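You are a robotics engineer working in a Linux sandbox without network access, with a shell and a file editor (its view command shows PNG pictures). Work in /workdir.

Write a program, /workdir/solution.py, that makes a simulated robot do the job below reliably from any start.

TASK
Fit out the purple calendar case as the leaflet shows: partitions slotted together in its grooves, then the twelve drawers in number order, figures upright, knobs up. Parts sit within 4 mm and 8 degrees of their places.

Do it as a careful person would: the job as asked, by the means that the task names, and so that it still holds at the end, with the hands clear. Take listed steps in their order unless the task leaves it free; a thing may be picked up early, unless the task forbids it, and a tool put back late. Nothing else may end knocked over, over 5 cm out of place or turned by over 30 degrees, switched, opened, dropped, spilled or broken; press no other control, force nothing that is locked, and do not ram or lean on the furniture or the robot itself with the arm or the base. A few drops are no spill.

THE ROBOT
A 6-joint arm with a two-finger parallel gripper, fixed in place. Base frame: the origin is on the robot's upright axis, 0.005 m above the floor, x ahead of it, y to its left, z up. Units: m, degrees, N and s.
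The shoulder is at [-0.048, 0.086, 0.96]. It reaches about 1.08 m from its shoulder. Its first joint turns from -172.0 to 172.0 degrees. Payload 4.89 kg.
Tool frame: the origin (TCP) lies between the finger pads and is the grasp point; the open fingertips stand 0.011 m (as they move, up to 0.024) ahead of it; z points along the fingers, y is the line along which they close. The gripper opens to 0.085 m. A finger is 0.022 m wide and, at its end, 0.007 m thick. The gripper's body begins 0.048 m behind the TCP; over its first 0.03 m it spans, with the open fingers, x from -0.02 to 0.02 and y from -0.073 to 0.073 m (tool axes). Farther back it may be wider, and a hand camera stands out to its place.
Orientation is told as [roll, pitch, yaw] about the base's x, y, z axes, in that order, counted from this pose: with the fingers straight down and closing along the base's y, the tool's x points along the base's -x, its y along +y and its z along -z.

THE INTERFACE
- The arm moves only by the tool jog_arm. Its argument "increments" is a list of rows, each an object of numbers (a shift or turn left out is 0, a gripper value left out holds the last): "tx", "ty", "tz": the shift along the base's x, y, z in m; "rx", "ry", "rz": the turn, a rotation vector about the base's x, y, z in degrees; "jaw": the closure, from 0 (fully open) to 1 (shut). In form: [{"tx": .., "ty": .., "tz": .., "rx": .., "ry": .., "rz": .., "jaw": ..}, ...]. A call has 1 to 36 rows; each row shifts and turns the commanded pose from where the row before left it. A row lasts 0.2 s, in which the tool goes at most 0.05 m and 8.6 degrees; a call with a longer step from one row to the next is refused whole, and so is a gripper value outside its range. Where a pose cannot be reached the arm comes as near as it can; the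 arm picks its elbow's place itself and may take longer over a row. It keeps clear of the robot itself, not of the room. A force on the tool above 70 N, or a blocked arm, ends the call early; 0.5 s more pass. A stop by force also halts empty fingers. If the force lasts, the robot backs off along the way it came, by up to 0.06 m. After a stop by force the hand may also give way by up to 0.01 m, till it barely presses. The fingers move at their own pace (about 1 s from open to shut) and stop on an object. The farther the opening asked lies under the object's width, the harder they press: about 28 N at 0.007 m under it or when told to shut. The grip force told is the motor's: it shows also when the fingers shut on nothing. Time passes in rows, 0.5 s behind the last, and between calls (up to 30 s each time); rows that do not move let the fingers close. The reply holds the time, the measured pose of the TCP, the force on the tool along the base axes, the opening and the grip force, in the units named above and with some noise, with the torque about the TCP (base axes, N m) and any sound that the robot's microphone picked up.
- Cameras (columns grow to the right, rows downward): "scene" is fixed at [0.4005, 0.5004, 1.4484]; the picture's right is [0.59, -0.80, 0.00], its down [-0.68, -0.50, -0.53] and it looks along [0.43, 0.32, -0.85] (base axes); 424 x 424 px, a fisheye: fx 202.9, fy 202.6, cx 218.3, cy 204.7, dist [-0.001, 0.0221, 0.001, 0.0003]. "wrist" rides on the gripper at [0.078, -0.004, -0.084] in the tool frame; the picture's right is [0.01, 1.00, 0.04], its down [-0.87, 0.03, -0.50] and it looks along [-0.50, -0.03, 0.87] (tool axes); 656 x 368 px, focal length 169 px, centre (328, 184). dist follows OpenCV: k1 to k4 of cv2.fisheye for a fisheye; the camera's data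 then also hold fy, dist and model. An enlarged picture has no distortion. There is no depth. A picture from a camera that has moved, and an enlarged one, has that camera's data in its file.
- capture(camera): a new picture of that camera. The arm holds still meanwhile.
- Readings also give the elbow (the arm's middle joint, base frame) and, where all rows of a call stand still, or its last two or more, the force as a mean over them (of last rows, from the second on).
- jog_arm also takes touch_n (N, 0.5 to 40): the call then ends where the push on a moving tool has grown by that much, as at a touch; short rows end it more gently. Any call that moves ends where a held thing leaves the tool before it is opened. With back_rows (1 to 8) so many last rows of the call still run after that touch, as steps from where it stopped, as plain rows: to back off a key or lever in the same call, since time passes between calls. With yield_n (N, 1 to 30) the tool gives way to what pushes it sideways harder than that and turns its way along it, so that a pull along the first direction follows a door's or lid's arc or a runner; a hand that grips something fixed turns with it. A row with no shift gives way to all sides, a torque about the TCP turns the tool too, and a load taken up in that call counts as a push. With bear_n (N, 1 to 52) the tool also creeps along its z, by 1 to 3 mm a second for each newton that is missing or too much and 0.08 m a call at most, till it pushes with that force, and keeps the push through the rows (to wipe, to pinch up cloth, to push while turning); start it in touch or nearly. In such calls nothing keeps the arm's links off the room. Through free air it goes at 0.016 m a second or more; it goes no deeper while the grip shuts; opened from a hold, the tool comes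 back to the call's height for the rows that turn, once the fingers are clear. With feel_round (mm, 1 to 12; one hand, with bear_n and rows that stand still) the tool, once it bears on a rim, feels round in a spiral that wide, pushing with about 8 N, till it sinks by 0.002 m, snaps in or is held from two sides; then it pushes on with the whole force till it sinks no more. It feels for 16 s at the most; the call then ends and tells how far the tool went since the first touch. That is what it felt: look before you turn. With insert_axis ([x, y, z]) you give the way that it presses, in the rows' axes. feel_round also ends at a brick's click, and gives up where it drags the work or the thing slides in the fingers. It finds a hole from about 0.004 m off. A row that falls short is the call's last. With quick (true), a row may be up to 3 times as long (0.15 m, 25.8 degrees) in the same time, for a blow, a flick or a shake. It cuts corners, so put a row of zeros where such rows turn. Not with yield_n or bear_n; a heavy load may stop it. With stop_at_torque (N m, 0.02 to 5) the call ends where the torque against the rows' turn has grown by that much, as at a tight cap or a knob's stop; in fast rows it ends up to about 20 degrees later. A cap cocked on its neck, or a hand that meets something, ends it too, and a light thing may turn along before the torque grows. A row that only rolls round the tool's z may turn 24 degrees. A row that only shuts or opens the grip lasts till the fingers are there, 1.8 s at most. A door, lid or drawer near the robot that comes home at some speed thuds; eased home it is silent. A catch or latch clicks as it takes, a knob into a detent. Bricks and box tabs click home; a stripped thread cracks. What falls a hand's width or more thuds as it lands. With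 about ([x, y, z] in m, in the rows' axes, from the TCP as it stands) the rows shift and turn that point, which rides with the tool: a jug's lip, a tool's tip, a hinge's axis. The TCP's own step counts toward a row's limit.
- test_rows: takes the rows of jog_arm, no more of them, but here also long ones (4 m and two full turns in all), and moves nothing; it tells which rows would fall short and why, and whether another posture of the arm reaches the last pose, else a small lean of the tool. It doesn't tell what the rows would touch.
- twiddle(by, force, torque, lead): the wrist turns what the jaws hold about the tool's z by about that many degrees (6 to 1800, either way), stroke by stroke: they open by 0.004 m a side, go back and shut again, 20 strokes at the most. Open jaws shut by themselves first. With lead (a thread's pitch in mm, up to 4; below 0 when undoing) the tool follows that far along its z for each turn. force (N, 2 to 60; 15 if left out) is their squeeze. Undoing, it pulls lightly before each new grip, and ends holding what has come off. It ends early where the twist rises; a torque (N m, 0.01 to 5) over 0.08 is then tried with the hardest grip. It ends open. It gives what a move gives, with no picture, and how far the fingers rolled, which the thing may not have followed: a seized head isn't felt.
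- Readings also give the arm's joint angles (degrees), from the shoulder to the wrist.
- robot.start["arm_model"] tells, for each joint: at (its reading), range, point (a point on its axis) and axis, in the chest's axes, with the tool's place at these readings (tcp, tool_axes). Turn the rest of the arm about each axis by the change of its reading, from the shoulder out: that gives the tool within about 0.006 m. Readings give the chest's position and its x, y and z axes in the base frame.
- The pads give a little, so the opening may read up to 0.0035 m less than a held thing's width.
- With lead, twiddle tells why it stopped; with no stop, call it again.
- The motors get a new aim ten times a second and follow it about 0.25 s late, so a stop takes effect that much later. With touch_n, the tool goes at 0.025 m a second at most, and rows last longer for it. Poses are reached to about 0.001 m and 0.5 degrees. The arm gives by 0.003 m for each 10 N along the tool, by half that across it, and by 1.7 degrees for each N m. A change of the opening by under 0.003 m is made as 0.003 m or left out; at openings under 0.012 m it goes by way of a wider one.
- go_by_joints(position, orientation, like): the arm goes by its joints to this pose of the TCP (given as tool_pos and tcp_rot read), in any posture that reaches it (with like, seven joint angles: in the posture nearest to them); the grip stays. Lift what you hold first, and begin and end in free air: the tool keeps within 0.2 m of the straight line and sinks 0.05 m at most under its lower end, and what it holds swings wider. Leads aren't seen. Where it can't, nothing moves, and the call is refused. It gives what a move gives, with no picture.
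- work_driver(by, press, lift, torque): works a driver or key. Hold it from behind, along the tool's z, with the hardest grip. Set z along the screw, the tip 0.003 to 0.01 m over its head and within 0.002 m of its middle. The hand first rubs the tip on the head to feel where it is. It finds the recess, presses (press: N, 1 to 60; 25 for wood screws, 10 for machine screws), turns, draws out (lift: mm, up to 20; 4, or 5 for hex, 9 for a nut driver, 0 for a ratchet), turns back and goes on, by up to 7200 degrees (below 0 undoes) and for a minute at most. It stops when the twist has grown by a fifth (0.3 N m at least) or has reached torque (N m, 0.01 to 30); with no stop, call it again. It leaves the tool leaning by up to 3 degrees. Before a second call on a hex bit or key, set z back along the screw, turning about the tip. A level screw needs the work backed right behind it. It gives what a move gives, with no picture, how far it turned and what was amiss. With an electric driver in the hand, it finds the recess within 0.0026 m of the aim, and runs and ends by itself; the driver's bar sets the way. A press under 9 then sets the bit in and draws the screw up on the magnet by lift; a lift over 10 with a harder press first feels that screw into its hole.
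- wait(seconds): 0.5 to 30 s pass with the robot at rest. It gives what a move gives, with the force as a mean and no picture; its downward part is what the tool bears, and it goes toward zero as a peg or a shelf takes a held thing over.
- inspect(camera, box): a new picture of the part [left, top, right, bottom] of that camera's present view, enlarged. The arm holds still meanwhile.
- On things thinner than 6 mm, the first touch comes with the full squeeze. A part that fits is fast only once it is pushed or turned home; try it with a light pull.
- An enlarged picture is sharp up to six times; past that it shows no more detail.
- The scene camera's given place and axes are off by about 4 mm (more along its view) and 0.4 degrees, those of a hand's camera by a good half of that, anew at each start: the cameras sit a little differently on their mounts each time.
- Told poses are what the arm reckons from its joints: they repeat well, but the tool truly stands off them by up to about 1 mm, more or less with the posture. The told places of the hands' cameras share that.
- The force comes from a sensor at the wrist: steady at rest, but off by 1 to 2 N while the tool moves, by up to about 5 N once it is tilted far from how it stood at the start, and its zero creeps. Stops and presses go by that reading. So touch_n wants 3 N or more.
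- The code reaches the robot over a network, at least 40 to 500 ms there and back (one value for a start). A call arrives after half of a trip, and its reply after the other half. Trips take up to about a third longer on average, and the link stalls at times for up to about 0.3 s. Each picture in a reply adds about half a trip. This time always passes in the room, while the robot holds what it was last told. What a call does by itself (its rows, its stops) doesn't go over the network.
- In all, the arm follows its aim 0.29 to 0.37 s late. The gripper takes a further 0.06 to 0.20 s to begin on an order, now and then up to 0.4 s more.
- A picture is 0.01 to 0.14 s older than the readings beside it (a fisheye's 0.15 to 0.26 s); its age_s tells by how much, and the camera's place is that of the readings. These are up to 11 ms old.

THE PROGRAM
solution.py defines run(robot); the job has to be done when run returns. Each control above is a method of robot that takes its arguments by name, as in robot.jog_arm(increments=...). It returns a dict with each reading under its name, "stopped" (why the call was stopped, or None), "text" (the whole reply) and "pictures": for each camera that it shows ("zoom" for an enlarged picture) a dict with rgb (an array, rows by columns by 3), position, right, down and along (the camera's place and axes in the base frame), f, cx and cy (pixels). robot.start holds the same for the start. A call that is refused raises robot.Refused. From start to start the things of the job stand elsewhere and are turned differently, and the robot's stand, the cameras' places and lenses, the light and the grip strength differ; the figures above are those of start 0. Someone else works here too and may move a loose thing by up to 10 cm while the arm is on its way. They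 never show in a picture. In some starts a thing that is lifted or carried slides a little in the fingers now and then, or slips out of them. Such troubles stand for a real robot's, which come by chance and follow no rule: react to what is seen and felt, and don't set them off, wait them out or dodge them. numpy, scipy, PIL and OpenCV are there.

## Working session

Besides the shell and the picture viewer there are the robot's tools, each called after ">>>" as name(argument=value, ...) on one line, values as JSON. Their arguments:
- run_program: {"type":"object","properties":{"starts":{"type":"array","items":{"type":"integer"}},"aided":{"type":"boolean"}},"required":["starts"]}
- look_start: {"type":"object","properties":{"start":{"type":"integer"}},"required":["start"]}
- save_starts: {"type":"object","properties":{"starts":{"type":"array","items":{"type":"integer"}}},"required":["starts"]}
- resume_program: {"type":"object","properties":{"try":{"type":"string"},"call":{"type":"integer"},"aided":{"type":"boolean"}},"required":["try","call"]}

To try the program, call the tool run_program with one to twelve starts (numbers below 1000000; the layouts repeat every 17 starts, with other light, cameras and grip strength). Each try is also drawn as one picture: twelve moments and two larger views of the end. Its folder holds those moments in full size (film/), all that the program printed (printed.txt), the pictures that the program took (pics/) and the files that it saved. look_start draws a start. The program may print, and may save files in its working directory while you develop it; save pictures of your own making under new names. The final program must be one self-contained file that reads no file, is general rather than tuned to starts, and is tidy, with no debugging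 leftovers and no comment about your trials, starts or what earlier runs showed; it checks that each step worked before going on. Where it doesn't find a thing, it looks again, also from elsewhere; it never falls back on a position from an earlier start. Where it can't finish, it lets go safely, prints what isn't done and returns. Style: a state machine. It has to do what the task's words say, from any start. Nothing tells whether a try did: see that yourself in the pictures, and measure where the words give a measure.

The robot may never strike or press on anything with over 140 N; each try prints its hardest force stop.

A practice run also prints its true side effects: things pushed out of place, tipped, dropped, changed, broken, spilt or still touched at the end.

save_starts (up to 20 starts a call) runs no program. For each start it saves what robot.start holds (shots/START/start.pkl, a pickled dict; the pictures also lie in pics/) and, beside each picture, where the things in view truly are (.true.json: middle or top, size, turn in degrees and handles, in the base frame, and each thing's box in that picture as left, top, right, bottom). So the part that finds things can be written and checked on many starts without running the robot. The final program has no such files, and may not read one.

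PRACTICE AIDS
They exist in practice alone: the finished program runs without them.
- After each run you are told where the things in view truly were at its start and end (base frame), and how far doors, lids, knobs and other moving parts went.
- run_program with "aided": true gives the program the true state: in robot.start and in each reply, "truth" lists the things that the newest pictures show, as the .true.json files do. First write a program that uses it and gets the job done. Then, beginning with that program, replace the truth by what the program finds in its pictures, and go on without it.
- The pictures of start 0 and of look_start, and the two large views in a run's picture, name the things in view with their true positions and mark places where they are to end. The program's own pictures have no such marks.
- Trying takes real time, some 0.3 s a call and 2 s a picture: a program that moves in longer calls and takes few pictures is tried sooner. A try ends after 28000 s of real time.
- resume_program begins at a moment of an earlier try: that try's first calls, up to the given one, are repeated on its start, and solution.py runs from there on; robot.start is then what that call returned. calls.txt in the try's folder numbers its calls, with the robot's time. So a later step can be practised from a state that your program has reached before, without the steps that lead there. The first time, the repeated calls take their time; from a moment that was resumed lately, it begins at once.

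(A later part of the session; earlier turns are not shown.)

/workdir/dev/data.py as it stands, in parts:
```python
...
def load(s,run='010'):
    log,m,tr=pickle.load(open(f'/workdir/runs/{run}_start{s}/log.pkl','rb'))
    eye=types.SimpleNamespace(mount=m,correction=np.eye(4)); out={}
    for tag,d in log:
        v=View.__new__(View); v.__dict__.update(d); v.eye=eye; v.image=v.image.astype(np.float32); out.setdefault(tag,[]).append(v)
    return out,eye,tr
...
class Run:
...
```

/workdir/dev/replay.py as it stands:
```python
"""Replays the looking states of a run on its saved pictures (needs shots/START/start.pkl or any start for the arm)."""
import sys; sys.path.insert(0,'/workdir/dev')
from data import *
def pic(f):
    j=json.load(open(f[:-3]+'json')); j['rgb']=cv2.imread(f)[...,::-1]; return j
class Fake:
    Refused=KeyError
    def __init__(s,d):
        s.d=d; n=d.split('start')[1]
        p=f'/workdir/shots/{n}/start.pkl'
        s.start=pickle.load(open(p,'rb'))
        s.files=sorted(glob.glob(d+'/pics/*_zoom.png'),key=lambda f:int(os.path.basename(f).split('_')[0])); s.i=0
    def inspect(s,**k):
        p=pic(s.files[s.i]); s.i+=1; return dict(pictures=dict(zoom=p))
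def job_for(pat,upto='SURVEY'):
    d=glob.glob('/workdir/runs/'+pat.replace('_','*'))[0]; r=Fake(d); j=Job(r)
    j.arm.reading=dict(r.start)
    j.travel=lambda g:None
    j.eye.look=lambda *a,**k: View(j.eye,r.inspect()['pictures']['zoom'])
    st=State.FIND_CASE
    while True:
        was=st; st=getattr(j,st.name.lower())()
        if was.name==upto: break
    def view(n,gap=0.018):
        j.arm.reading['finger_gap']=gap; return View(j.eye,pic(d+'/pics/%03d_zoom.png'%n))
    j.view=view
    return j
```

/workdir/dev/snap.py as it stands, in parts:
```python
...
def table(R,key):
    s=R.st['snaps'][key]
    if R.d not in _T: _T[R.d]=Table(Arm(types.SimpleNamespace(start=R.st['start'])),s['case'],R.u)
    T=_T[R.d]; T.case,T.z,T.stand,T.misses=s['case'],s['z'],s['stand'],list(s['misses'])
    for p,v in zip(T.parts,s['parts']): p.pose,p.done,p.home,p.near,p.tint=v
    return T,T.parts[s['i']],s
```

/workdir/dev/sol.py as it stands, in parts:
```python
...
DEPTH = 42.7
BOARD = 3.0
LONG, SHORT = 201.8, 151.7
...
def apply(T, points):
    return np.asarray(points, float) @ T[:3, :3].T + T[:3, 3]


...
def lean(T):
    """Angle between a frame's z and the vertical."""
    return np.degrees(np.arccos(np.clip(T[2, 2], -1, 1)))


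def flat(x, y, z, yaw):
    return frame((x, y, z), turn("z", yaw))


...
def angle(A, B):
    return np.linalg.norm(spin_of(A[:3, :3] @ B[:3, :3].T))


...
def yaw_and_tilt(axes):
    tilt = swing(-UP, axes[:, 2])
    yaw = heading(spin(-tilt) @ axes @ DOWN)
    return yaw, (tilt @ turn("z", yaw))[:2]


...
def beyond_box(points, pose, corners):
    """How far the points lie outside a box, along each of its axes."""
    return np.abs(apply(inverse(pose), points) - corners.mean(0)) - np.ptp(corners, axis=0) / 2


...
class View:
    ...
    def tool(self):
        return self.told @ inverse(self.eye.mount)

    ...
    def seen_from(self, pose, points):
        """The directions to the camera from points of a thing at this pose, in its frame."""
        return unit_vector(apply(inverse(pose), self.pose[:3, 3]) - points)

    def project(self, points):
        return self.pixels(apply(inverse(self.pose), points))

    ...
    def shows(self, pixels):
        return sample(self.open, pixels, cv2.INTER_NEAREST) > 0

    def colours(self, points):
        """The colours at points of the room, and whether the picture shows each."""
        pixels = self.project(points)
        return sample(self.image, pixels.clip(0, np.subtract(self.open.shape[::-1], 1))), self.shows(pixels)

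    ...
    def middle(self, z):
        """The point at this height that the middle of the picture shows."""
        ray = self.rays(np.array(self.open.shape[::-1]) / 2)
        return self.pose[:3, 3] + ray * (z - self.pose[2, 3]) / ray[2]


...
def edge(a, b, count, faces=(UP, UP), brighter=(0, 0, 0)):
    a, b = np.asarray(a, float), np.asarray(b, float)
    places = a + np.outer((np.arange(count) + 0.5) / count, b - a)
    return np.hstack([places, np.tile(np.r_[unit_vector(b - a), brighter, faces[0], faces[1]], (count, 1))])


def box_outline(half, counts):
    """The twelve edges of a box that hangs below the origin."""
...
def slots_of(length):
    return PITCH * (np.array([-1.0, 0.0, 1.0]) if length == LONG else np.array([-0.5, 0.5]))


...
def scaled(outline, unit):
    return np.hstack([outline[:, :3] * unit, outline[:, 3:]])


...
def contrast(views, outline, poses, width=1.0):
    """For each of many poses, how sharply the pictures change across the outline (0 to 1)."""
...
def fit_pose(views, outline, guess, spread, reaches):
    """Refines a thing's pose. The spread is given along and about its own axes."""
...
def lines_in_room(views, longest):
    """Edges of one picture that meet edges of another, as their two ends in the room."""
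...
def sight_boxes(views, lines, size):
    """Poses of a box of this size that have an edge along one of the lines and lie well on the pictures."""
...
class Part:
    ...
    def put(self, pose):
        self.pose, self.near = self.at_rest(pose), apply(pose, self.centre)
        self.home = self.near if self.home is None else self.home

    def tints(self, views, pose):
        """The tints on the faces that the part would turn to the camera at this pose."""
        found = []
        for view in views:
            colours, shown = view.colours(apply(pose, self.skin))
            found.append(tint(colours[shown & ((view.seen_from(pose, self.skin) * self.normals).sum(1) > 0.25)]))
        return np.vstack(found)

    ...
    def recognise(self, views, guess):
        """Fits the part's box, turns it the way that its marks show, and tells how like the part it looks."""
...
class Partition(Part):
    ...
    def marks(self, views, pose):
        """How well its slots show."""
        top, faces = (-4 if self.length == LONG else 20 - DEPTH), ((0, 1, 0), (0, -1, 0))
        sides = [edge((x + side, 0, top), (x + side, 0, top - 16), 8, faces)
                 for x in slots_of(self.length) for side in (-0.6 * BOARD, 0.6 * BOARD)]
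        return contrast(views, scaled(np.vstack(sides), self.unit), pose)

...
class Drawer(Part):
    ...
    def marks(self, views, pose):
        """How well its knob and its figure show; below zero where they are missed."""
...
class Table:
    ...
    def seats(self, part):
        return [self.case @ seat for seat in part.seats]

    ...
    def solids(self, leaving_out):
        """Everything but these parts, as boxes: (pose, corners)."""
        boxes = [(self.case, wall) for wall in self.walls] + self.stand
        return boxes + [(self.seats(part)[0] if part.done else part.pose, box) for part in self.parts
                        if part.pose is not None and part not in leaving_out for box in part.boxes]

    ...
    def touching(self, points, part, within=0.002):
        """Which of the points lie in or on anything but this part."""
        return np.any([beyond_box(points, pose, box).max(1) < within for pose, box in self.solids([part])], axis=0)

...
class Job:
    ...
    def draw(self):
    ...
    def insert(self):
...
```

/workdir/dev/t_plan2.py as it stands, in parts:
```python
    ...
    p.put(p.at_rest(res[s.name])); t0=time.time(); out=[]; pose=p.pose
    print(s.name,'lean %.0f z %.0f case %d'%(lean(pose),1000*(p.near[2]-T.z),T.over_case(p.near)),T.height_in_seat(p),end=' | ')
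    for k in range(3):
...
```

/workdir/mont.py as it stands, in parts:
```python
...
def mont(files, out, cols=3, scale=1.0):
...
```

View /tmp/m.png

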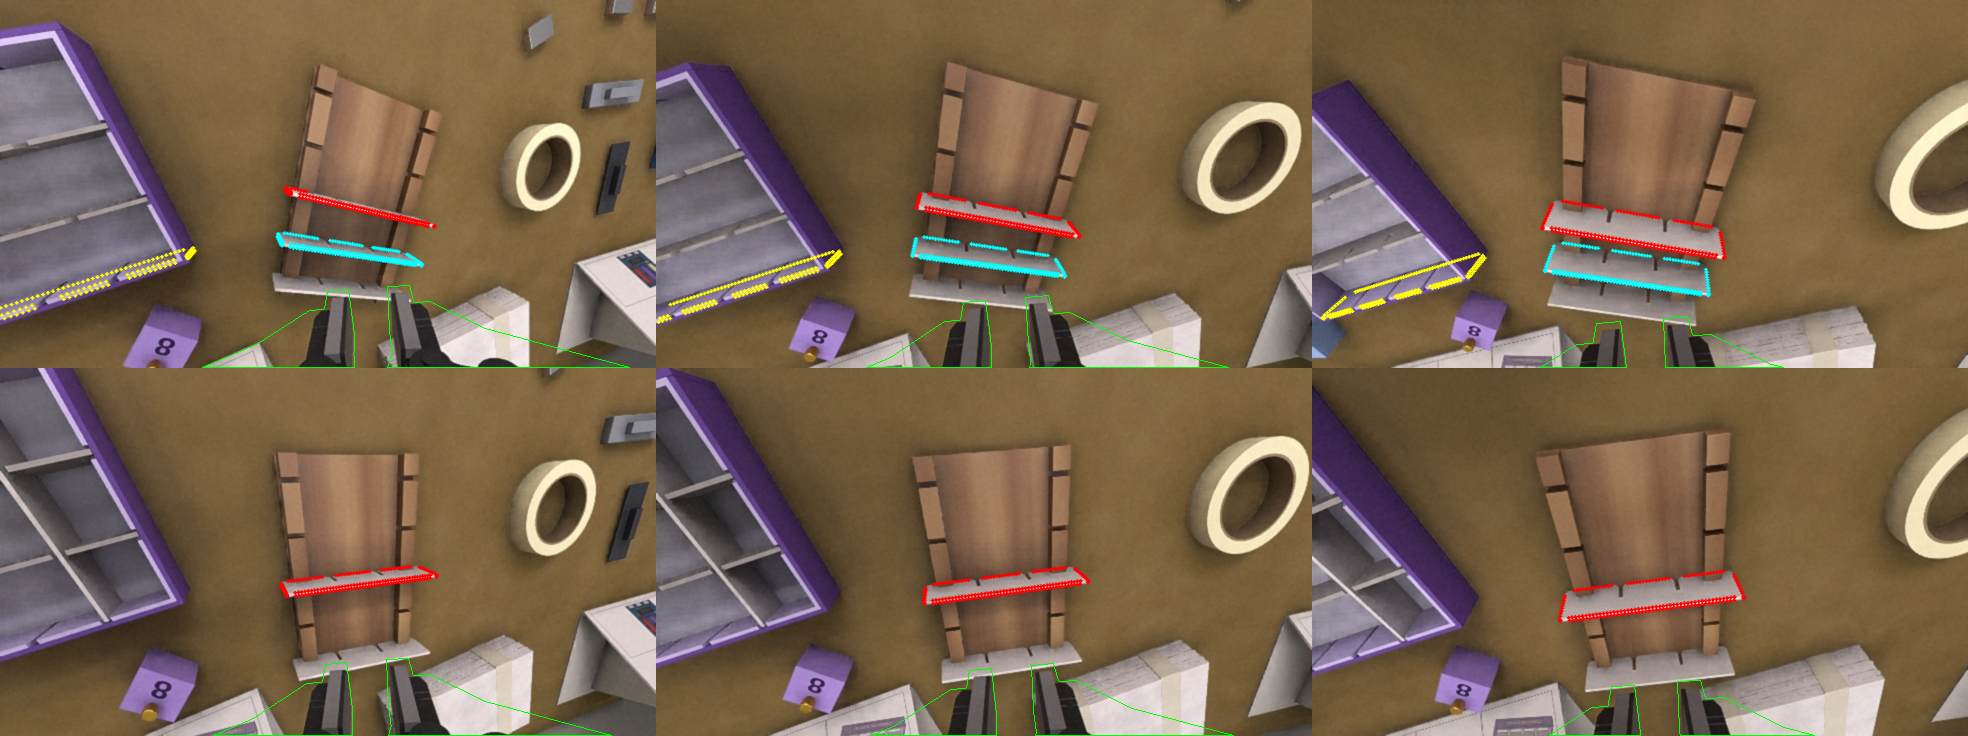

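```bash
cd /workdir && cat > /tmp/t2.py <<'EOF'
import sys; sys.path.insert(0,'/workdir/dev')
from replay import *
j=job_for('024_4011'); t=j.table; u=t.unit
for p in t.partitions[:4]: p.put(t.seats(p)[0]); p.done=True
part=t.partitions[4]; part.pose=None
ims=[]
for ns,c in ((221,223,225,228,230),(.786,.603)),((239,241,243,245,247),(.74,.40)):
    V=[j.view(n,0) for n in ns]; centre=np.r_[c,t.z+.03]; radius=.2
    lines = lines_in_room(V, part.size[0])
    lines = lines[(lines[..., 2].min(1) > t.z - 0.003) & (lines[..., 2].max(1) < t.z + 0.14)& (np.linalg.norm(lines.mean(1) - centre, axis=1) < radius)]
    for pose, box in t.solids([part]): lines = lines[beyond_box(lines, pose, box).max((1, 2)) > 0.003]
    core = part.centre + (part.skin - part.centre) * (0.5, 0.5, 0.3)
    fits = [part.recognise(V, g) for g in sight_boxes(V, lines, part.size) if t.touching(apply(g, core), part).mean() < 0.25]
    fits.sort(key=lambda f:-f.quality); K=[]
    for f in fits:
        if all(np.linalg.norm(apply(f.pose,part.centre)-apply(k.pose,part.centre))>.004 for k in K): K.append(f)
    o=box_outline(part.size / 2, np.int32(part.size / 0.004 + 1))
    for f in K[:5]:
        print(apply(f.pose,part.centre)*1000,'lean %.0f'%lean(f.pose),'q %.2f'%f.quality,'contrast %.2f marks %.2f'%(contrast(V,o,f.pose),part.marks(V,f.pose)),'shown',[round(v.shows(v.project(apply(f.pose,part.skin))).mean(),2) for v in V],'touch %.2f'%t.touching(apply(f.pose,core),part).mean())
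    ims+=[draw(v,*[(part.outline,f.pose) for f in K[:3]]) for v in V[:3]]
mont(ims,'/tmp/m.png',3,1)
EOF
python3 /tmp/t2.py; cat dev/t_search.py dev/t_lost.py dev/drops.py dev/trace.py dev/spy.py
```

```text
[716.32 390.66 783.83] lean 107 q 0.70 contrast 0.73 marks 0.83 shown [np.float64(0.75), np.float64(0.0), np.float64(0.73), np.float64(0.0), np.float64(0.55)] touch 0.23
[954.45 475.1  809.63] lean 90 q 0.69 contrast 0.73 marks 0.05 shown [np.float64(0.16), np.float64(0.19), np.float64(0.02), np.float64(0.05), np.float64(0.21)] touch 0.00
[934.78 482.63 821.  ] lean 78 q 0.67 contrast 0.71 marks 0.12 shown [np.float64(0.17), np.float64(0.25), np.float64(0.02), np.float64(0.04), np.float64(0.21)] touch 0.00
[647.65 417.72 881.23] lean 73 q 0.56 contrast 0.66 marks 0.14 shown [np.float64(0.07), np.float64(0.0), np.float64(0.19), np.float64(0.0), np.float64(0.03)] touch 0.00
[721.06 391.96 783.35] lean 75 q 0.54 contrast 0.75 marks 0.42 shown [np.float64(0.79), np.float64(0.0), np.float64(0.77), np.float64(0.0), np.float64(0.58)] touch 0.15
[727.35 344.76 791.06] lean 84 q 0.64 contrast 0.67 marks 0.65 shown [np.float64(0.95), np.float64(1.0), np.float64(0.94), np.float64(0.98), np.float64(0.99)] touch 0.00
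[732.27 333.76 773.98] lean 51 q 0.61 contrast 0.60 marks 0.60 shown [np.float64(1.0), np.float64(1.0), np.float64(0.98), np.float64(0.98), np.float64(1.0)] touch 0.18
[719.82 385.59 777.63] lean 63 q 0.61 contrast 0.61 marks 0.57 shown [np.float64(0.94), np.float64(1.0), np.float64(0.93), np.float64(1.0), np.float64(1.0)] touch 0.15
[730.92 341.17 781.98] lean 70 q 0.60 contrast 0.65 marks 0.52 shown [np.float64(0.97), np.float64(1.0), np.float64(0.94), np.float64(0.99), np.float64(1.0)] touch 0.23
[718.87 390.36 783.99] lean 73 q 0.57 contrast 0.61 marks 0.53 shown [np.float64(0.94), np.float64(1.0), np.float64(0.94), np.float64(1.0), np.float64(0.99)] touch 0.19
import sys,time; sys.path.insert(0,'/workdir/dev')
from snap import *
from multiprocessing import Pool
_se=sol.straight_edges
def one(d):
    cv2.setNumThreads(1); R=Run(os.path.basename(d)); out=[]
    for S in R.st['searches']:
        if S['i']>1: continue
        key=[k for k in R.st['snaps'] if k[1]=='search' and k[0]<S['call']][-1]
        views=[R.view(c) for c in [c for c in R.calls if c<=S['call']][-5:]]; res=[]
        for cap in (0.14,):
            T,p,s=table(R,key); T.case=S['case']; p.pose=None; sol.straight_edges=lambda v,l:_se(v,min(l,cap)); t=time.time()
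            T.note_part(p,views,S['centre'])
            res.append('%s %.0fs'%('none' if p.pose is None else 'NEW %s'%(p.near*1000) if S['found'] is None else 'd%.1f'%(1000*distance(p.pose,S['found'])),time.time()-t))
        out.append('%d%s:%s'%(S['call'],'' if S['found'] is not None else '(none)',' '.join(res)))
    return d[-13:]+' '+' | '.join(out)
if __name__=='__main__':
    ds=[d for p in sys.argv[1:] for d in sorted(glob.glob('/workdir/runs/%s*'%p))]
    with Pool(2) as P:
        for o in P.imap(one,ds): print(o,flush=True)
import sys,time; sys.path.insert(0,'/workdir/dev')
from drops import *
res={**pickle.load(open('/workdir/dev/res0.pkl','rb')),**pickle.load(open('/workdir/dev/res1.pkl','rb'))}
known={}; earlier={}
_rc=Part.recognise; QS=[]
def rc(self,views,guess):
    r=_rc(self,views,guess); QS.append(r); return r
Part.recognise=rc
for s in samples(sys.argv[1]):
    T,p=s.T,s.part
    if s.name not in res: continue
    for (r,i),P in known.items():
        if r==s.name[:3]: T.parts[i].put(P)
    p.pose=s.first[s.i]; e=earlier.setdefault(s.name[:3],[])
    if e: p.learn_tint(e)
    e+=s.views[:3:2]
    t0=time.time(); p.pose=None; QS.clear(); T.note_part(p,s.views,s.centre); fits=sorted(QS,key=lambda f:-f.quality); P=res[s.name]; known[s.name[:3],s.i]=P
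    second=next((f.quality for f in fits if np.linalg.norm(apply(P,p.centre)-apply(f.pose,p.centre))>0.03),0)
    tn=p.tints(s.views,P)
    print(s.name,'%.2f/%.2f'%(fits[0].quality if fits else 0,second),'a%.2f'%(np.abs(tn-np.median(tn,axis=0)).max(1)<0.1).mean(),p.tint is not None and '%.2f'%(np.abs(tn-p.tint).max(1)<0.1).mean(),round(lean(P)),p.pose is not None and '%.1f %.0f'%(distance(P,p.pose)*1000,angle(P,p.pose)),'%.0fs'%(time.time()-t0),flush=True)
import sys; sys.path.insert(0,'/workdir/dev')
from data import *
NAMES='one two three four five six seven eight nine ten eleven twelve'.split()
def samples(pat='014_*'):
    for d in sorted(glob.glob('/workdir/runs/'+pat)):
        L=pickle.load(open(d+'/log.pkl','rb')); eye=types.SimpleNamespace(mount=L['mount'],correction=L['correction'])
        arm=Arm(types.SimpleNamespace(start=L['start']))
        T0=Table(arm,L['log'][0]['case'],L['unit'])
        for e in L['log']:
            s=types.SimpleNamespace(**e); s.name=d[-3:]+':'+(str(s.i-4) if s.i>4 else 'p%d'%s.i); s.u=L['unit']; s.first=L['first']; vs=[]
            for w in e['views']:
                v=View.__new__(View); v.__dict__.update(w); v.eye=eye; v.image=v.image.astype(np.float32); vs.append(v)
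            s.views=vs; s.T=T=T0; T.case=e['case']
            for p,f,(pose,done) in zip(T.parts,L['first'],e['parts']):
                if f is not None: p.put(p.at_rest(f))
                p.pose,p.done=pose,done
            P=L['first'][:5]; st=at_height(min(P,key=lambda A:sum(distance(A,o) for o in P)),T.z); T.stand=[(st,box_corners(*b)*T.unit) for b in STAND]
            s.part=T.parts[s.i]
            s.true=[t for t in s.truth if (('day %s '%NAMES[s.i-5]) if s.i>4 else ('long' if s.i<2 else 'short')) in t['name']]
            yield s
NAMES='one two three four five six seven eight nine ten eleven twelve'.split()
def true_of(job,part,near=None):
    near=part.near if near is None else near
    tr=job.robot.truth or []
    key='day %s drawer'%NAMES[part.number-1] if isinstance(part,Drawer) else ('long' if part.length==LONG else 'short')+' partition'
    c=sorted([t for t in tr if key in t['name']],key=lambda t:0 if near is None else np.linalg.norm(near-t['centre']))[:1]
    return [(t['centre'],t['yaw'],t['tilt'],t['foot_top_z']) for t in c]
def gkind(g): return 'scoop' if g.scoop else 'firm' if g.firm else 'tip' if g.width==0 else 'face' if g.width<0.02 else 'body'
SNAPS={}
def snap(j):
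    T=j.table
    if T is None: return None
    return dict(aim=j.arm.aim,case=T.case,z=T.z,stand=T.stand,misses=list(T.misses),parts=[(p.pose,p.done,p.home,p.near,p.tint) for p in T.parts],i=j.part and T.parts.index(j.part),purpose=j.purpose and j.purpose.name,plan=j.plan and (tuple(j.plan.grip),*j.plan[1:]),hold=j.hold,motion=j.motion,drawn=j.drawn,failed=j.failed and j.failed.name)
def restore(j,s,st):
    j.table=T=Table(j.arm,s['case'],st['unit']); T.z,T.stand,T.misses=s['z'],s['stand'],s['misses']; j.arm.aim=s['aim']
    for p,v in zip(T.parts,s['parts']): p.pose,p.done,p.home,p.near,p.tint=v
    j.part=None if s['i'] is None else T.parts[s['i']]; j.purpose=s['purpose'] and State[s['purpose']]; j.failed=s['failed'] and State[s['failed']]
    j.plan=s['plan'] and Plan(Grip(*s['plan'][0]),*s['plan'][1:]); j.hold,j.motion,j.drawn=s['hold'],s['motion'],s['drawn']
    j.eye.mount=st['mount']; j.eye.mounts=[st['mount']]*9; j.eye.correction=st['correction']
RESUME=None
def wrap_state(name):
    f=getattr(Job,name)
    def g(self):
        n0=self.robot.n; SNAPS[n0,name]=snap(self); self.robot.state=name
        if name=='recover': print('!! recover',self.robot.n,self.part and self.part.name,self.arm.gap,mm(self.arm.pose)[:3])
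        try: return f(self)
        finally:
            x=''; p=self.part
            if name=='measure_case' and self.table: x=(mm(self.table.case),self.table.unit*210600,mm(self.eye.correction))
            if name=='choose': x=(p and p.name,self.motion is not None and mm(self.motion))
            if name=='approach' and self.plan and p.pose is not None:
                a,b=(yaw_and_tilt(P[:3,:3]) for P in (way_of(self.plan.grip,p.pose)[0],self.plan.target@self.plan.grip.tool))
                x='%s %s c%.0f yaw%.0f/%.0f tilt%.0f/%.0f lean%.0f->%.0f'%(self.purpose.name,gkind(self.plan.grip),self.plan.cost,a[0],b[0],np.linalg.norm(a[1]),np.linalg.norm(b[1]),lean(p.pose),lean(self.plan.target))
            if name=='take': x=self.arm.gap
            if name in('insert','set_down'): x=mm(inverse(self.plan.target)@(self.arm.pose@self.hold if self.hold is not None else p.pose))
            if name=='search' and p: x=('!!',p.pose is not None and (p.near*1000,round(lean(p.pose))),true_of(self,p))
            print(name,n0,self.robot.n,x)
    setattr(Job,name,g)
for st in State:
    if st is not State.END: wrap_state(st.name.lower())
def wrap_refit(cls,name):
    f=getattr(cls,name)
    def g(self,view,pose):
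        r=f(self,view,pose); print('   ',name,round(r.quality,2),mm(inverse(pose)@r.pose)); return r
    setattr(cls,name,g)
for c in (Drawer,Partition):
    for n in ('refit','refit_held'): wrap_refit(c,n)
_ss=Partition.slide_seen
def ss(self,*a):
    r=_ss(self,*a); print('    slide',round(r*1000,1)); return r
Partition.slide_seen=ss
_fc=Job.follow_case
def fc(self):
    c=self.table.case; r=_fc(self); print('    case',r,mm(inverse(c)@self.table.case)[[0,1,5]]); return r
Job.follow_case=fc
_pr=Job.press
def pr(self,*a):
    r=_pr(self,*a); print('    press',round(r*1000,1),self.arm.reading['contact_force']); return r
Job.press=pr
_sf=Drawer.shows_figure
def sf(self,view,pose):
    n,l=read_figure(view,pose,self.unit); print('    figure',self.number,n,'%.2f'%l); return _sf(self,view,pose)
Drawer.shows_figure=sf
_rc=Part.recognise; QS=[]
def rc(self,views,guess):
    r=_rc(self,views,guess); QS.append(r); return r
Part.recognise=rc
_np=Table.note_part; SEARCHES=[]
def np_(self,part,views,centre):
    QS.clear(); SEARCHES.append(dict(call=LOOKS[-1][0],i=self.parts.index(part),centre=centre,case=self.case,stand=self.stand,parts=[(p.pose,p.done,p.home,p.near,p.tint) for p in self.parts]))
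    _np(self,part,views,centre); SEARCHES[-1]['found']=part.pose
    print('    note_part',[(round(float(f.quality),2),(apply(f.pose,part.centre)*1000).round().tolist()) for f in sorted(QS,key=lambda f:-f.quality)[:1]])
Table.note_part=np_
_lk=Eye.look; LOOKS=[]
def lk(self,*a,**k):
    v=_lk(self,*a,**k); LOOKS.append((self.robot.n,self.arm.gap)); return v
Eye.look=lk
def run(robot):
    spy=Spy(robot); start=robot.start
    if RESUME:
        name,s,st=RESUME; now=robot.capture(camera='wrist'); start=spy.start={**st['start'],**robot.wait(seconds=0.5),'pictures':now['pictures']}
    job=Job(spy); spy.job=job
    if RESUME: restore(job,s,st); job.find_case=lambda:State[name.upper()]
    try: job.run()
    finally:
        T=job.table
        pickle.dump(dict(mount=job.eye.mount,correction=job.eye.correction,looks=LOOKS,searches=SEARCHES,snaps=SNAPS,calls=spy.calls,case=T and T.case,unit=T and T.unit,parts=T and [(p.pose,p.done) for p in T.parts],start={k:v for k,v in start.items() if k!='pictures'}),open('state.pkl','wb'))
    print(' '*3000)
import pickle,time
np.set_printoptions(suppress=True,linewidth=200,precision=2)
def mm(T): return np.r_[T[:3,3]*1000,spin_of(T[:3,:3])]
WATCH=()
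class Spy:
    def __init__(s,robot): s.r=robot; s.start=robot.start; s.Refused=robot.Refused; s.truth=robot.start.get('truth'); s.n=0; s.calls={}; s.state=None
    def __getattr__(s,name):
        def f(**k):
            r=getattr(s.r,name)(**k); s.n+=1
            if r.get('truth'): s.truth=r['truth']
            if name=='jog_arm': s.calls[s.n]=(s.job.arm.aim,k,r['text'])
            if r['stopped']: print('   [call',s.n,r['stopped'][:60],r.get('contact_force'),r.get('moment'),r.get('finger_gap'),']')
            if 'sound' in r['text'] or 'heard' in r['text']: print('   [',s.n,[l for l in r['text'].split('\n') if 'sound' in l or 'heard' in l],']')
            if name=='jog_arm' and s.state in WATCH:
                c=s.r.capture(camera='wrist'); s.truth=c.get('truth'); s.n+=1
                print('      W',s.n-1,s.state,np.array(r['tool_pos'])*1000,r['tcp_rot'],r['contact_force'],r['finger_gap'],true_of(s.job,s.job.part,np.array(r['tool_pos'])),[t['centre'][:2] for t in s.truth if 'case' in t['name']])
            return r
        return f
```

View /tmp/m.png

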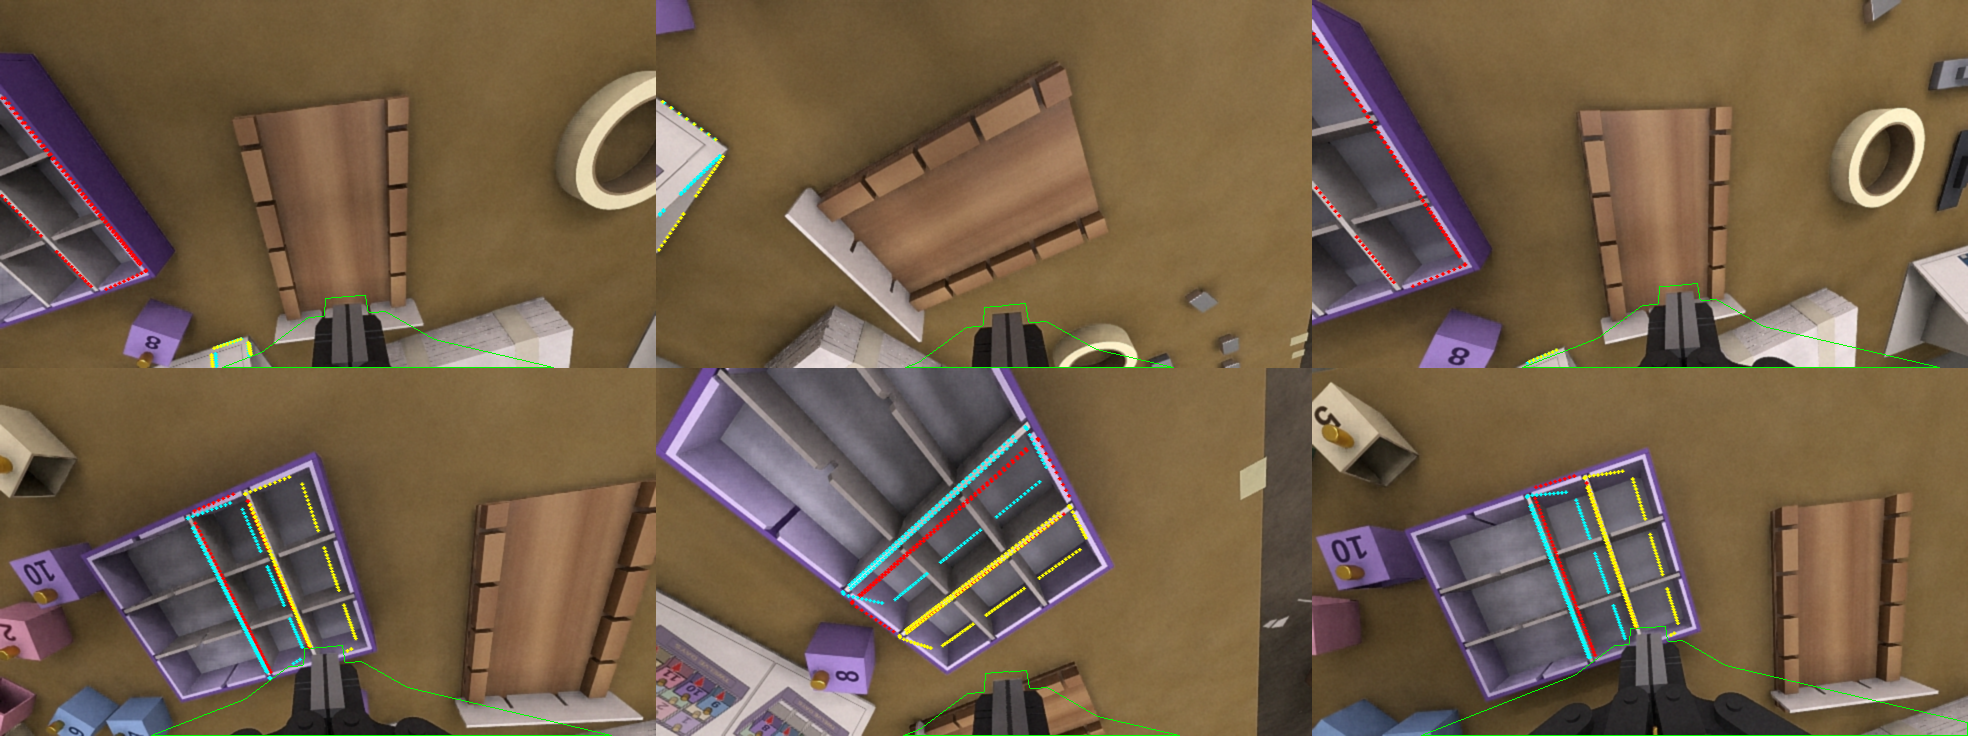

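```bash
cd /workdir && nproc; cat dev/snap.py; cat > dev/t_cands.py <<'EOF'
import sys,time; sys.path.insert(0,'/workdir/dev')
from snap import *
from multiprocessing import Pool
def cands(T,p,V,centre):
    lines = lines_in_room(V, p.size[0])
    lines = lines[(lines[..., 2].min(1) > T.z - 0.003) & (lines[..., 2].max(1) < T.z + 0.14)& (np.linalg.norm(lines.mean(1) - centre, axis=1) < .2)]
    for pose, box in T.solids([p]): lines = lines[beyond_box(lines, pose, box).max((1, 2)) > 0.003]
    core = p.centre + (p.skin - p.centre) * (0.5, 0.5, 0.3)
    fits = [p.recognise(V, g) for g in sight_boxes(V, lines, p.size) if T.touching(apply(g, core), p).mean() < 0.25]
    fits.sort(key=lambda f:-f.quality); K=[]
    for f in fits:
        if f.quality>.25 and all(np.linalg.norm(apply(f.pose,p.centre)-apply(k.pose,p.centre))>.003 or angle(f.pose,k.pose)>8 for k in K): K.append(f)
    return [tuple(k) for k in K[:12]]
def one(d):
    cv2.setNumThreads(1); out=[]
    try: R=Run(os.path.basename(d)); SS=R.st['searches']; R.st['snaps']
    except Exception as e: return out
    for n,S in enumerate(SS):
        if S['i']>4: continue
        try:
            key=[k for k in R.st['snaps'] if k[1]=='search' and k[0]<S['call']][-1]
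            calls=[c for c in R.calls if c<=S['call']][-5:]; V=[R.view(c) for c in calls]
            T,p,s=table(R,key); T.case=S['case']; p.pose=None
            out.append(dict(run=os.path.basename(d),n=n,key=key,calls=calls,found=S['found'],cands=cands(T,p,V,S['centre'])))
        except Exception as e: print(d,n,repr(e)[:80])
        if len(out)>=12: break
    return out
if __name__=='__main__':
    ds=[d for p in sys.argv[1:] for d in sorted(glob.glob('/workdir/runs/%s*'%p))]; A=[]
    with Pool(os.cpu_count()) as P:
        for o in P.imap(one,ds):
            A+=o; pickle.dump(A,open('/tmp/cands.pkl','wb'))
    print(len(A))
EOF
time python3 dev/t_cands.py 017 019 020 022 023
```

```text
2
import sys; sys.path.insert(0,'/workdir/dev')
from data import *
_T={}
def table(R,key):
    s=R.st['snaps'][key]
    if R.d not in _T: _T[R.d]=Table(Arm(types.SimpleNamespace(start=R.st['start'])),s['case'],R.u)
    T=_T[R.d]; T.case,T.z,T.stand,T.misses=s['case'],s['z'],s['stand'],list(s['misses'])
    for p,v in zip(T.parts,s['parts']): p.pose,p.done,p.home,p.near,p.tint=v
    return T,T.parts[s['i']],s
85
real	5m44.596s
user	11m21.800s
sys	0m0.607s
```

```bash
cd /workdir && cat > dev/t_feat.py <<'EOF'
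import sys; sys.path.insert(0,'/workdir/dev')
from snap import *
import copy
def items():
    RR={}
    for e in pickle.load(open('/tmp/cands.pkl','rb')):
        R=RR.get(e['run']) or RR.setdefault(e['run'],Run(e['run'])); V=[R.view(c) for c in e['calls']]; T,p,s=table(R,e['key']); T.case=R.st['searches'][e['n']]['case']
        yield e['run'][:3]+'_'+e['run'][9:]+':%d'%e['calls'][-1],T,p,V,e['found'],e['cands']
    if os.path.exists('/tmp/c4011.pkl'):
        import replay; j=replay.job_for('024_4011'); t=j.table
        for p in t.partitions[:4]: p.put(t.seats(p)[0]); p.done=True
        for ns,gap,cs in pickle.load(open('/tmp/c4011.pkl','rb')): yield '4011:%d'%ns[0],t,t.partitions[4],[j.view(n,gap) for n in ns],flat(.876,.6065,.7883,92.3),cs
def signed(p,V,P):
    top, faces = (-4 if p.length == LONG else 20 - DEPTH), ((0, 1, 0), (0, -1, 0))
    sides = [edge((x + side*.6*BOARD, 0, top), (x + side*.6*BOARD, 0, top - 16), 8, faces,(side,0,0)) for x in slots_of(p.length) for side in (-1,1)]
    return contrast(V, scaled(np.vstack(sides), p.unit), P)
def even(p,V,P,th):
    o=[]
    for v in V:
        c,sh=v.colours(apply(P,p.skin)); m=sh&((v.seen_from(P,p.skin)*p.normals).sum(1)>.25)&(np.abs(p.normals[:,1])>0)
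        if m.sum(): g=np.log(c[m]+5).mean(1); o.append(np.abs(g-np.median(g))<th)
    return np.concatenate(o).mean() if o else 0
def feats(T,p,V,P):
    o=box_outline(p.size / 2, np.int32(p.size / 0.004 + 1)); tn=p.tints(V,P)
    return dict(fit=fit_pose(V,o,P,[1e-5]*3+[.01]*3,[.001]).quality,con=contrast(V,o,P),alike=(np.abs(tn-p.tint).max(1)<.1).mean(),marks=p.marks(V,P),signed=signed(p,V,P),even=even(p,V,P,.15),shown=np.mean([v.shows(v.project(apply(P,p.skin))).mean() for v in V]))
if __name__=='__main__':
    if not os.path.exists('/tmp/c4011.pkl'):
        import replay,t_cands; j=replay.job_for('024_4011'); t=j.table
        for p in t.partitions[:4]: p.put(t.seats(p)[0]); p.done=True
        p=t.partitions[4]; p.pose=None; N=[int(os.path.basename(f)[:3]) for f in j.robot.files]; out=[]
        for i in range(44,len(N)-5):
            V=[j.view(n,0) for n in N[i:i+5]]; y=[yaw_and_tilt(v.tool[:3,:3])[0] for v in V]
            if y[1]>45 and y[3]<-45 and abs(y[0])<25 and abs(y[2])<25 and len(out)<6:
                out.append((N[i:i+5],0,t_cands.cands(t,p,V,V[0].middle(t.z+.03))))
        pickle.dump(out,open('/tmp/c4011.pkl','wb'))
    rows=[]
    for name,T,p,V,found,cs in items():
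        for k,(P,q) in enumerate(cs):
            d=9 if found is None else np.linalg.norm(apply(P,p.centre)-apply(found,p.centre))
            rows.append(dict(name=name,k=k,q=q,d=d,at=apply(P,p.centre),lean=lean(P),**feats(T,p,V,P)))
    pickle.dump(rows,open('/tmp/feat.pkl','wb'))
EOF
python3 dev/t_feat.py; python3 - <<'EOF'
import pickle,numpy as np
R=pickle.load(open('/tmp/feat.pkl','rb'))
def sh(r): return '%-14s k%d '%(r['name'],r['k'])+' '.join('%s %.2f'%(k,r[k]) for k in 'q fit con alike marks signed even shown'.split())+' lean %.0f '%r['lean']+str((r['at']*1000).round().astype(int))
P=[r for r in R if r['d']<.004 and (r['k']==0 or r['name'][:4]=='4011')]
print(len(P)); 
for k in 'q signed even shown'.split():
    print('--',k,np.percentile([r[k] for r in P],[10,25,50]).round(2))
    for r in sorted(P,key=lambda r:r[k])[:5]: print(sh(r))
print('FALSE')
for r in sorted([r for r in R if r['d']>.04],key=lambda r:-r['q'])[:22]: print(sh(r))
EOF
```

```text
75
-- q [0.82 0.86 0.95]
019_243:113    k0 q 0.65 fit 0.73 con 0.57 alike 1.00 marks 0.70 signed 0.70 even 0.60 shown 1.00 lean 91 [606 589 753]
020_241:73     k0 q 0.76 fit 0.86 con 0.65 alike 1.00 marks 0.67 signed 0.66 even 0.96 shown 0.95 lean 21 [628 403 770]
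017_224:64     k0 q 0.76 fit 0.88 con 0.64 alike 0.98 marks 0.64 signed 0.58 even 0.88 shown 1.00 lean 89 [686 131 759]
022_3003:135   k0 q 0.80 fit 0.95 con 0.67 alike 1.00 marks 0.48 signed 0.25 even 0.92 shown 1.00 lean 13 [756 294 794]
017_224:96     k0 q 0.80 fit 0.86 con 0.67 alike 0.98 marks 0.73 signed 0.70 even 0.83 shown 1.00 lean 89 [697 169 780]
-- signed [0.46 0.69 0.82]
017_221:87     k0 q 0.82 fit 0.94 con 0.65 alike 1.00 marks 0.61 signed 0.24 even 0.80 shown 1.00 lean 13 [691 362 784]
022_3003:135   k0 q 0.80 fit 0.95 con 0.67 alike 1.00 marks 0.48 signed 0.25 even 0.92 shown 1.00 lean 13 [756 294 794]
020_244:133    k0 q 0.88 fit 0.97 con 0.71 alike 0.99 marks 0.61 signed 0.41 even 0.96 shown 1.00 lean 0 [458 537 788]
020_210:67     k0 q 0.82 fit 0.95 con 0.67 alike 0.98 marks 0.57 signed 0.43 even 0.75 shown 0.84 lean 22 [535 431 806]
020_225:178    k0 q 0.91 fit 0.97 con 0.75 alike 0.99 marks 0.60 signed 0.44 even 0.68 shown 1.00 lean 0 [743 284 767]
-- even [0.74 0.85 0.91]
023_3022:149   k0 q 0.87 fit 0.94 con 0.74 alike 0.93 marks 0.66 signed 0.48 even 0.52 shown 1.00 lean 0 [730 609 776]
017_225:165    k0 q 0.86 fit 0.94 con 0.72 alike 0.96 marks 0.64 signed 0.47 even 0.60 shown 1.00 lean 0 [670 362 772]
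019_243:113    k0 q 0.65 fit 0.73 con 0.57 alike 1.00 marks 0.70 signed 0.70 even 0.60 shown 1.00 lean 91 [606 589 753]
019_243:61     k0 q 0.89 fit 0.90 con 0.70 alike 1.00 marks 0.80 signed 0.79 even 0.60 shown 1.00 lean 86 [606 587 753]
017_225:64     k0 q 0.82 fit 0.93 con 0.69 alike 0.94 marks 0.64 signed 0.46 even 0.65 shown 1.00 lean 0 [584 365 772]
-- shown [0.99 1.   1.  ]
020_210:67     k0 q 0.82 fit 0.95 con 0.67 alike 0.98 marks 0.57 signed 0.43 even 0.75 shown 0.84 lean 22 [535 431 806]
020_210:131    k0 q 0.84 fit 0.91 con 0.78 alike 0.79 marks 0.83 signed 0.83 even 0.83 shown 0.94 lean 69 [496 479 783]
020_241:73     k0 q 0.76 fit 0.86 con 0.65 alike 1.00 marks 0.67 signed 0.66 even 0.96 shown 0.95 lean 21 [628 403 770]
020_244:65     k0 q 1.05 fit 0.92 con 0.83 alike 0.99 marks 0.89 signed 0.89 even 0.85 shown 0.96 lean 72 [537 426 784]
020_210:181    k0 q 0.84 fit 0.86 con 0.72 alike 0.87 marks 0.82 signed 0.82 even 0.82 shown 0.99 lean 89 [536 359 798]
FALSE
020_241:201    k0 q 0.93 fit 0.87 con 0.76 alike 0.99 marks 0.80 signed 0.81 even 0.93 shown 1.00 lean 89 [646 226 778]
4011:296       k0 q 0.91 fit 0.91 con 0.75 alike 0.99 marks 0.70 signed 0.29 even 0.55 shown 0.99 lean 180 [735 327 764]
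4011:296       k1 q 0.90 fit 0.91 con 0.75 alike 0.99 marks 0.70 signed 0.28 even 0.56 shown 0.99 lean 180 [735 327 764]
017_222:116    k0 q 0.87 fit 0.94 con 0.70 alike 0.95 marks 0.72 signed 0.69 even 0.86 shown 1.00 lean 0 [677 565 774]
017_222:116    k1 q 0.87 fit 0.94 con 0.70 alike 0.95 marks 0.72 signed 0.69 even 0.86 shown 1.00 lean 0 [677 565 774]
017_222:136    k0 q 0.86 fit 0.94 con 0.71 alike 0.94 marks 0.72 signed 0.67 even 0.87 shown 1.00 lean 0 [677 566 774]
017_222:136    k1 q 0.86 fit 0.94 con 0.71 alike 0.94 marks 0.72 signed 0.67 even 0.87 shown 1.00 lean 0 [677 566 774]
4011:319       k0 q 0.84 fit 0.89 con 0.74 alike 0.99 marks 0.59 signed 0.35 even 0.46 shown 1.00 lean 0 [726 360 764]
4011:296       k2 q 0.84 fit 0.88 con 0.72 alike 0.98 marks 0.67 signed 0.28 even 0.44 shown 1.00 lean 174 [747 275 764]
023_3026:214   k2 q 0.83 fit 0.86 con 0.73 alike 0.83 marks 0.75 signed 0.01 even 0.46 shown 0.47 lean 106 [702 394 782]
017_222:126    k0 q 0.83 fit 0.94 con 0.68 alike 0.94 marks 0.66 signed 0.59 even 0.88 shown 0.97 lean 0 [677 565 774]
017_222:126    k1 q 0.82 fit 0.94 con 0.68 alike 0.94 marks 0.66 signed 0.59 even 0.88 shown 0.97 lean 0 [677 565 774]
4011:296       k3 q 0.79 fit 0.86 con 0.72 alike 0.98 marks 0.54 signed 0.45 even 0.47 shown 1.00 lean 6 [746 275 764]
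020_213:461    k0 q 0.78 fit 0.85 con 0.76 alike 0.81 marks 0.79 signed 0.00 even 0.47 shown 0.98 lean 81 [689  49 777]
020_213:461    k1 q 0.78 fit 0.84 con 0.75 alike 0.81 marks 0.79 signed 0.00 even 0.47 shown 0.98 lean 81 [689  49 777]
020_213:461    k2 q 0.77 fit 0.86 con 0.70 alike 0.81 marks 0.84 signed 0.00 even 0.43 shown 0.99 lean 92 [690  52 776]
022_3003:115   k0 q 0.77 fit 0.94 con 0.64 alike 0.99 marks 0.52 signed 0.23 even 0.89 shown 0.99 lean 13 [756 293 794]
023_3022:149   k1 q 0.76 fit 0.75 con 0.72 alike 0.74 marks 0.64 signed 0.00 even 0.42 shown 0.53 lean 104 [713 387 790]
020_213:432    k2 q 0.75 fit 0.84 con 0.77 alike 0.80 marks 0.63 signed 0.10 even 0.52 shown 0.95 lean 85 [688  52 781]
020_213:432    k3 q 0.75 fit 0.84 con 0.77 alike 0.80 marks 0.63 signed 0.10 even 0.53 shown 0.95 lean 85 [688  52 781]
023_3026:214   k3 q 0.75 fit 0.81 con 0.71 alike 0.84 marks 0.80 signed 0.01 even 0.45 shown 0.47 lean 105 [702 395 783]
020_213:432    k4 q 0.75 fit 0.88 con 0.68 alike 0.96 marks 0.56 signed 0.04 even 0.47 shown 0.99 lean 105 [708  91 773]
```

```bash
cd /workdir && python3 - <<'EOF'
import pickle,numpy as np
R=pickle.load(open('/tmp/feat.pkl','rb'))
def sh(r): return '%-14s k%d '%(r['name'],r['k'])+' '.join('%s %.2f'%(k,r[k]) for k in 'q fit con alike marks signed even shown'.split())+' lean %.0f '%r['lean']+str((r['at']*1000).round().astype(int))
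also={'020_241:201':(646,226,778),'017_222:116':(677,565,774),'017_222:126':(677,565,774),'017_222:136':(677,565,774),'022_3003:115':(756,293,794)}
for r in R:
    if r['name'] in also: r['d']=np.linalg.norm(r['at']-np.array(also[r['name']])/1000)
R=[r for r in R if not (r['name'][:4]=='4011' and int(r['name'][5:])>280)]
P=[r for r in R if r['d']<.004 and (r['k']==0 or r['name'][:4]=='4011')]; F=[r for r in R if r['d']>.04]
base=lambda r:r['fit']*r['con']*r['alike']*min(1,r['shown']/.7)
for nm,f in dict(a=lambda r:base(r)+r['signed']/3,b=lambda r:base(r)+r['signed']/2,c=lambda r:base(r)*r['even']**.5+r['signed']/3,d=lambda r:base(r)+min(r['signed'],.4)*.6,e=lambda r:base(r)*r['even']**.5+r['signed']/2).items():
    print(nm,'true',np.sort([f(r) for r in P])[:8].round(2),'false',-np.sort([-f(r) for r in F])[:8].round(2))
f=lambda r:base(r)+r['signed']/3
for r in sorted(F,key=lambda r:-f(r))[:14]: print('%.2f'%f(r),sh(r))
print('searches without a true candidate:',sorted({r['name'] for r in R}-{r['name'] for r in P}))
EOF
```

```text
a true [0.65 0.68 0.7  0.72 0.74 0.76 0.76 0.77] false [0.79 0.66 0.6  0.59 0.58 0.58 0.56 0.56]
b true [0.71 0.74 0.76 0.77 0.83 0.83 0.84 0.84] false [0.89 0.73 0.64 0.64 0.63 0.63 0.62 0.62]
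c true [0.56 0.63 0.63 0.64 0.64 0.64 0.66 0.69] false [0.77 0.52 0.51 0.51 0.5  0.48 0.47 0.47]
d true [0.66 0.74 0.76 0.78 0.79 0.79 0.79 0.79] false [0.83 0.76 0.65 0.63 0.63 0.63 0.62 0.62]
e true [0.67 0.67 0.68 0.71 0.71 0.72 0.73 0.73] false [0.87 0.58 0.54 0.53 0.52 0.52 0.51 0.5 ]
0.79 020_241:63     k0 q 0.72 fit 0.89 con 0.66 alike 1.00 marks 0.67 signed 0.60 even 0.96 shown 1.00 lean 21 [628 403 770]
0.66 4011:273       k0 q 0.66 fit 0.81 con 0.67 alike 0.96 marks 0.61 signed 0.41 even 0.51 shown 0.97 lean 20 [736 310 767]
0.60 020_229:253    k2 q 0.63 fit 0.90 con 0.66 alike 0.97 marks 0.18 signed 0.10 even 0.58 shown 0.76 lean 66 [726 226 731]
0.59 017_225:165    k3 q 0.60 fit 0.85 con 0.70 alike 0.91 marks 0.26 signed 0.14 even 0.41 shown 0.72 lean 66 [718 204 802]
0.58 020_213:432    k4 q 0.75 fit 0.88 con 0.68 alike 0.96 marks 0.56 signed 0.04 even 0.47 shown 0.99 lean 105 [708  91 773]
0.58 020_225:261    k3 q 0.66 fit 0.86 con 0.71 alike 0.86 marks 0.38 signed 0.19 even 0.37 shown 0.69 lean 81 [717 201 802]
0.56 017_225:165    k4 q 0.60 fit 0.85 con 0.70 alike 0.89 marks 0.25 signed 0.11 even 0.44 shown 0.73 lean 66 [715 204 802]
0.56 020_244:370    k7 q 0.62 fit 0.78 con 0.75 alike 0.76 marks 0.56 signed 0.45 even 0.46 shown 0.64 lean 97 [601 292 797]
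0.56 020_210:274    k2 q 0.58 fit 0.83 con 0.62 alike 0.99 marks 0.22 signed 0.14 even 0.43 shown 0.81 lean 75 [565 226 753]
0.56 023_3022:149   k3 q 0.67 fit 0.87 con 0.69 alike 1.00 marks 0.26 signed 0.12 even 0.85 shown 0.61 lean 125 [918 496 768]
0.56 019_243:103    k2 q 0.60 fit 0.78 con 0.62 alike 0.99 marks 0.36 signed 0.22 even 0.62 shown 1.00 lean 120 [609 588 743]
0.55 020_213:432    k2 q 0.75 fit 0.84 con 0.77 alike 0.80 marks 0.63 signed 0.10 even 0.52 shown 0.95 lean 85 [688  52 781]
0.55 4011:239       k5 q 0.56 fit 0.70 con 0.66 alike 0.85 marks 0.53 signed 0.48 even 0.39 shown 0.98 lean 102 [731 342 785]
0.55 020_213:432    k3 q 0.75 fit 0.84 con 0.77 alike 0.80 marks 0.63 signed 0.10 even 0.53 shown 0.95 lean 85 [688  52 781]
searches without a true candidate: ['019_243:103', '020_213:461', '020_241:211', '020_241:63', '022_3003:125', '4011:221', '4011:239', '4011:256', '4011:273']
```

```bash
cd /workdir && sed -e "s/if S\['i'\]>4: continue/if S['i']<=4: continue/; s#/tmp/cands.pkl#/tmp/cands_d.pkl#" dev/t_cands.py > dev/t_cands_d.py && time python3 dev/t_cands_d.py 016 017 019 022 023 2>&1 | tail -3; cat > /tmp/t3.py <<'EOF'
import sys; sys.path.insert(0,'/workdir/dev')
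from snap import *
RR={}; rows=[]
for e in pickle.load(open('/tmp/cands_d.pkl','rb')):
    R=RR.get(e['run']) or RR.setdefault(e['run'],Run(e['run'])); V=[R.view(c) for c in e['calls']]; T,p,s=table(R,e['key'])
    for k,(P,q) in enumerate(e['cands'][:6]):
        d=9 if e['found'] is None else np.linalg.norm(apply(P,p.centre)-apply(e['found'],p.centre))
        rows.append(dict(name=e['run'][:3]+'_'+e['run'][9:]+':%d d%d'%(e['calls'][-1],p.number),k=k,q=q,d=d,at=apply(P,p.centre)-(0,0,T.z),lean=lean(P),marks=p.marks(V,P),shown=np.mean([v.shows(v.project(apply(P,p.skin))).mean() for v in V])))
pickle.dump(rows,open('/tmp/feat_d.pkl','wb'))
def sh(r): return '%-18s k%d '%(r['name'],r['k'])+' '.join('%s %.2f'%(k,r[k]) for k in 'q marks shown d'.split())+' lean %.0f '%r['lean']+str((r['at']*1000).round().astype(int))
P=[r for r in rows if r['d']<.006 and r['k']==0]; print(len(P),np.percentile([r['q'] for r in P],[10,25,50]))
for r in sorted(P,key=lambda r:r['q'])[:6]+sorted(P,key=lambda r:r['shown'])[:3]: print(sh(r))
print('FALSE')
for r in sorted([r for r in rows if r['d']>.04],key=lambda r:-r['q'])[:12]: print(sh(r))
EOF
python3 /tmp/t3.py
```

```text
18
18 [0.96 0.98 1.01]
022_3003:452 d7    k0 q 0.93 marks 0.99 shown 1.00 d 0.00 lean 0 [723 -36  22]
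019_245:301 d5     k0 q 0.95 marks 0.65 shown 1.00 d 0.00 lean 90 [785  22  22]
017_229:353 d8     k0 q 0.96 marks 1.12 shown 1.00 d 0.00 lean 0 [571 -48  21]
023_3019:232 d2    k0 q 0.97 marks 0.78 shown 1.00 d 0.00 lean 0 [748 -44  21]
023_3014:290 d4    k0 q 0.98 marks 0.86 shown 0.97 d 0.00 lean 0 [1065   38   22]
022_3010:296 d3    k0 q 0.99 marks 1.23 shown 1.00 d 0.00 lean 0 [ 525 -171   21]
019_243:556 d7     k0 q 1.05 marks 1.10 shown 0.90 d 0.00 lean 0 [868 120  23]
023_3014:290 d4    k0 q 0.98 marks 0.86 shown 0.97 d 0.00 lean 0 [1065   38   22]
019_246:289 d5     k0 q 1.07 marks 1.19 shown 0.97 d 0.00 lean 0 [802  -4  21]
FALSE
real	1m6.388s
user	2m5.835s
sys	0m0.529s
```

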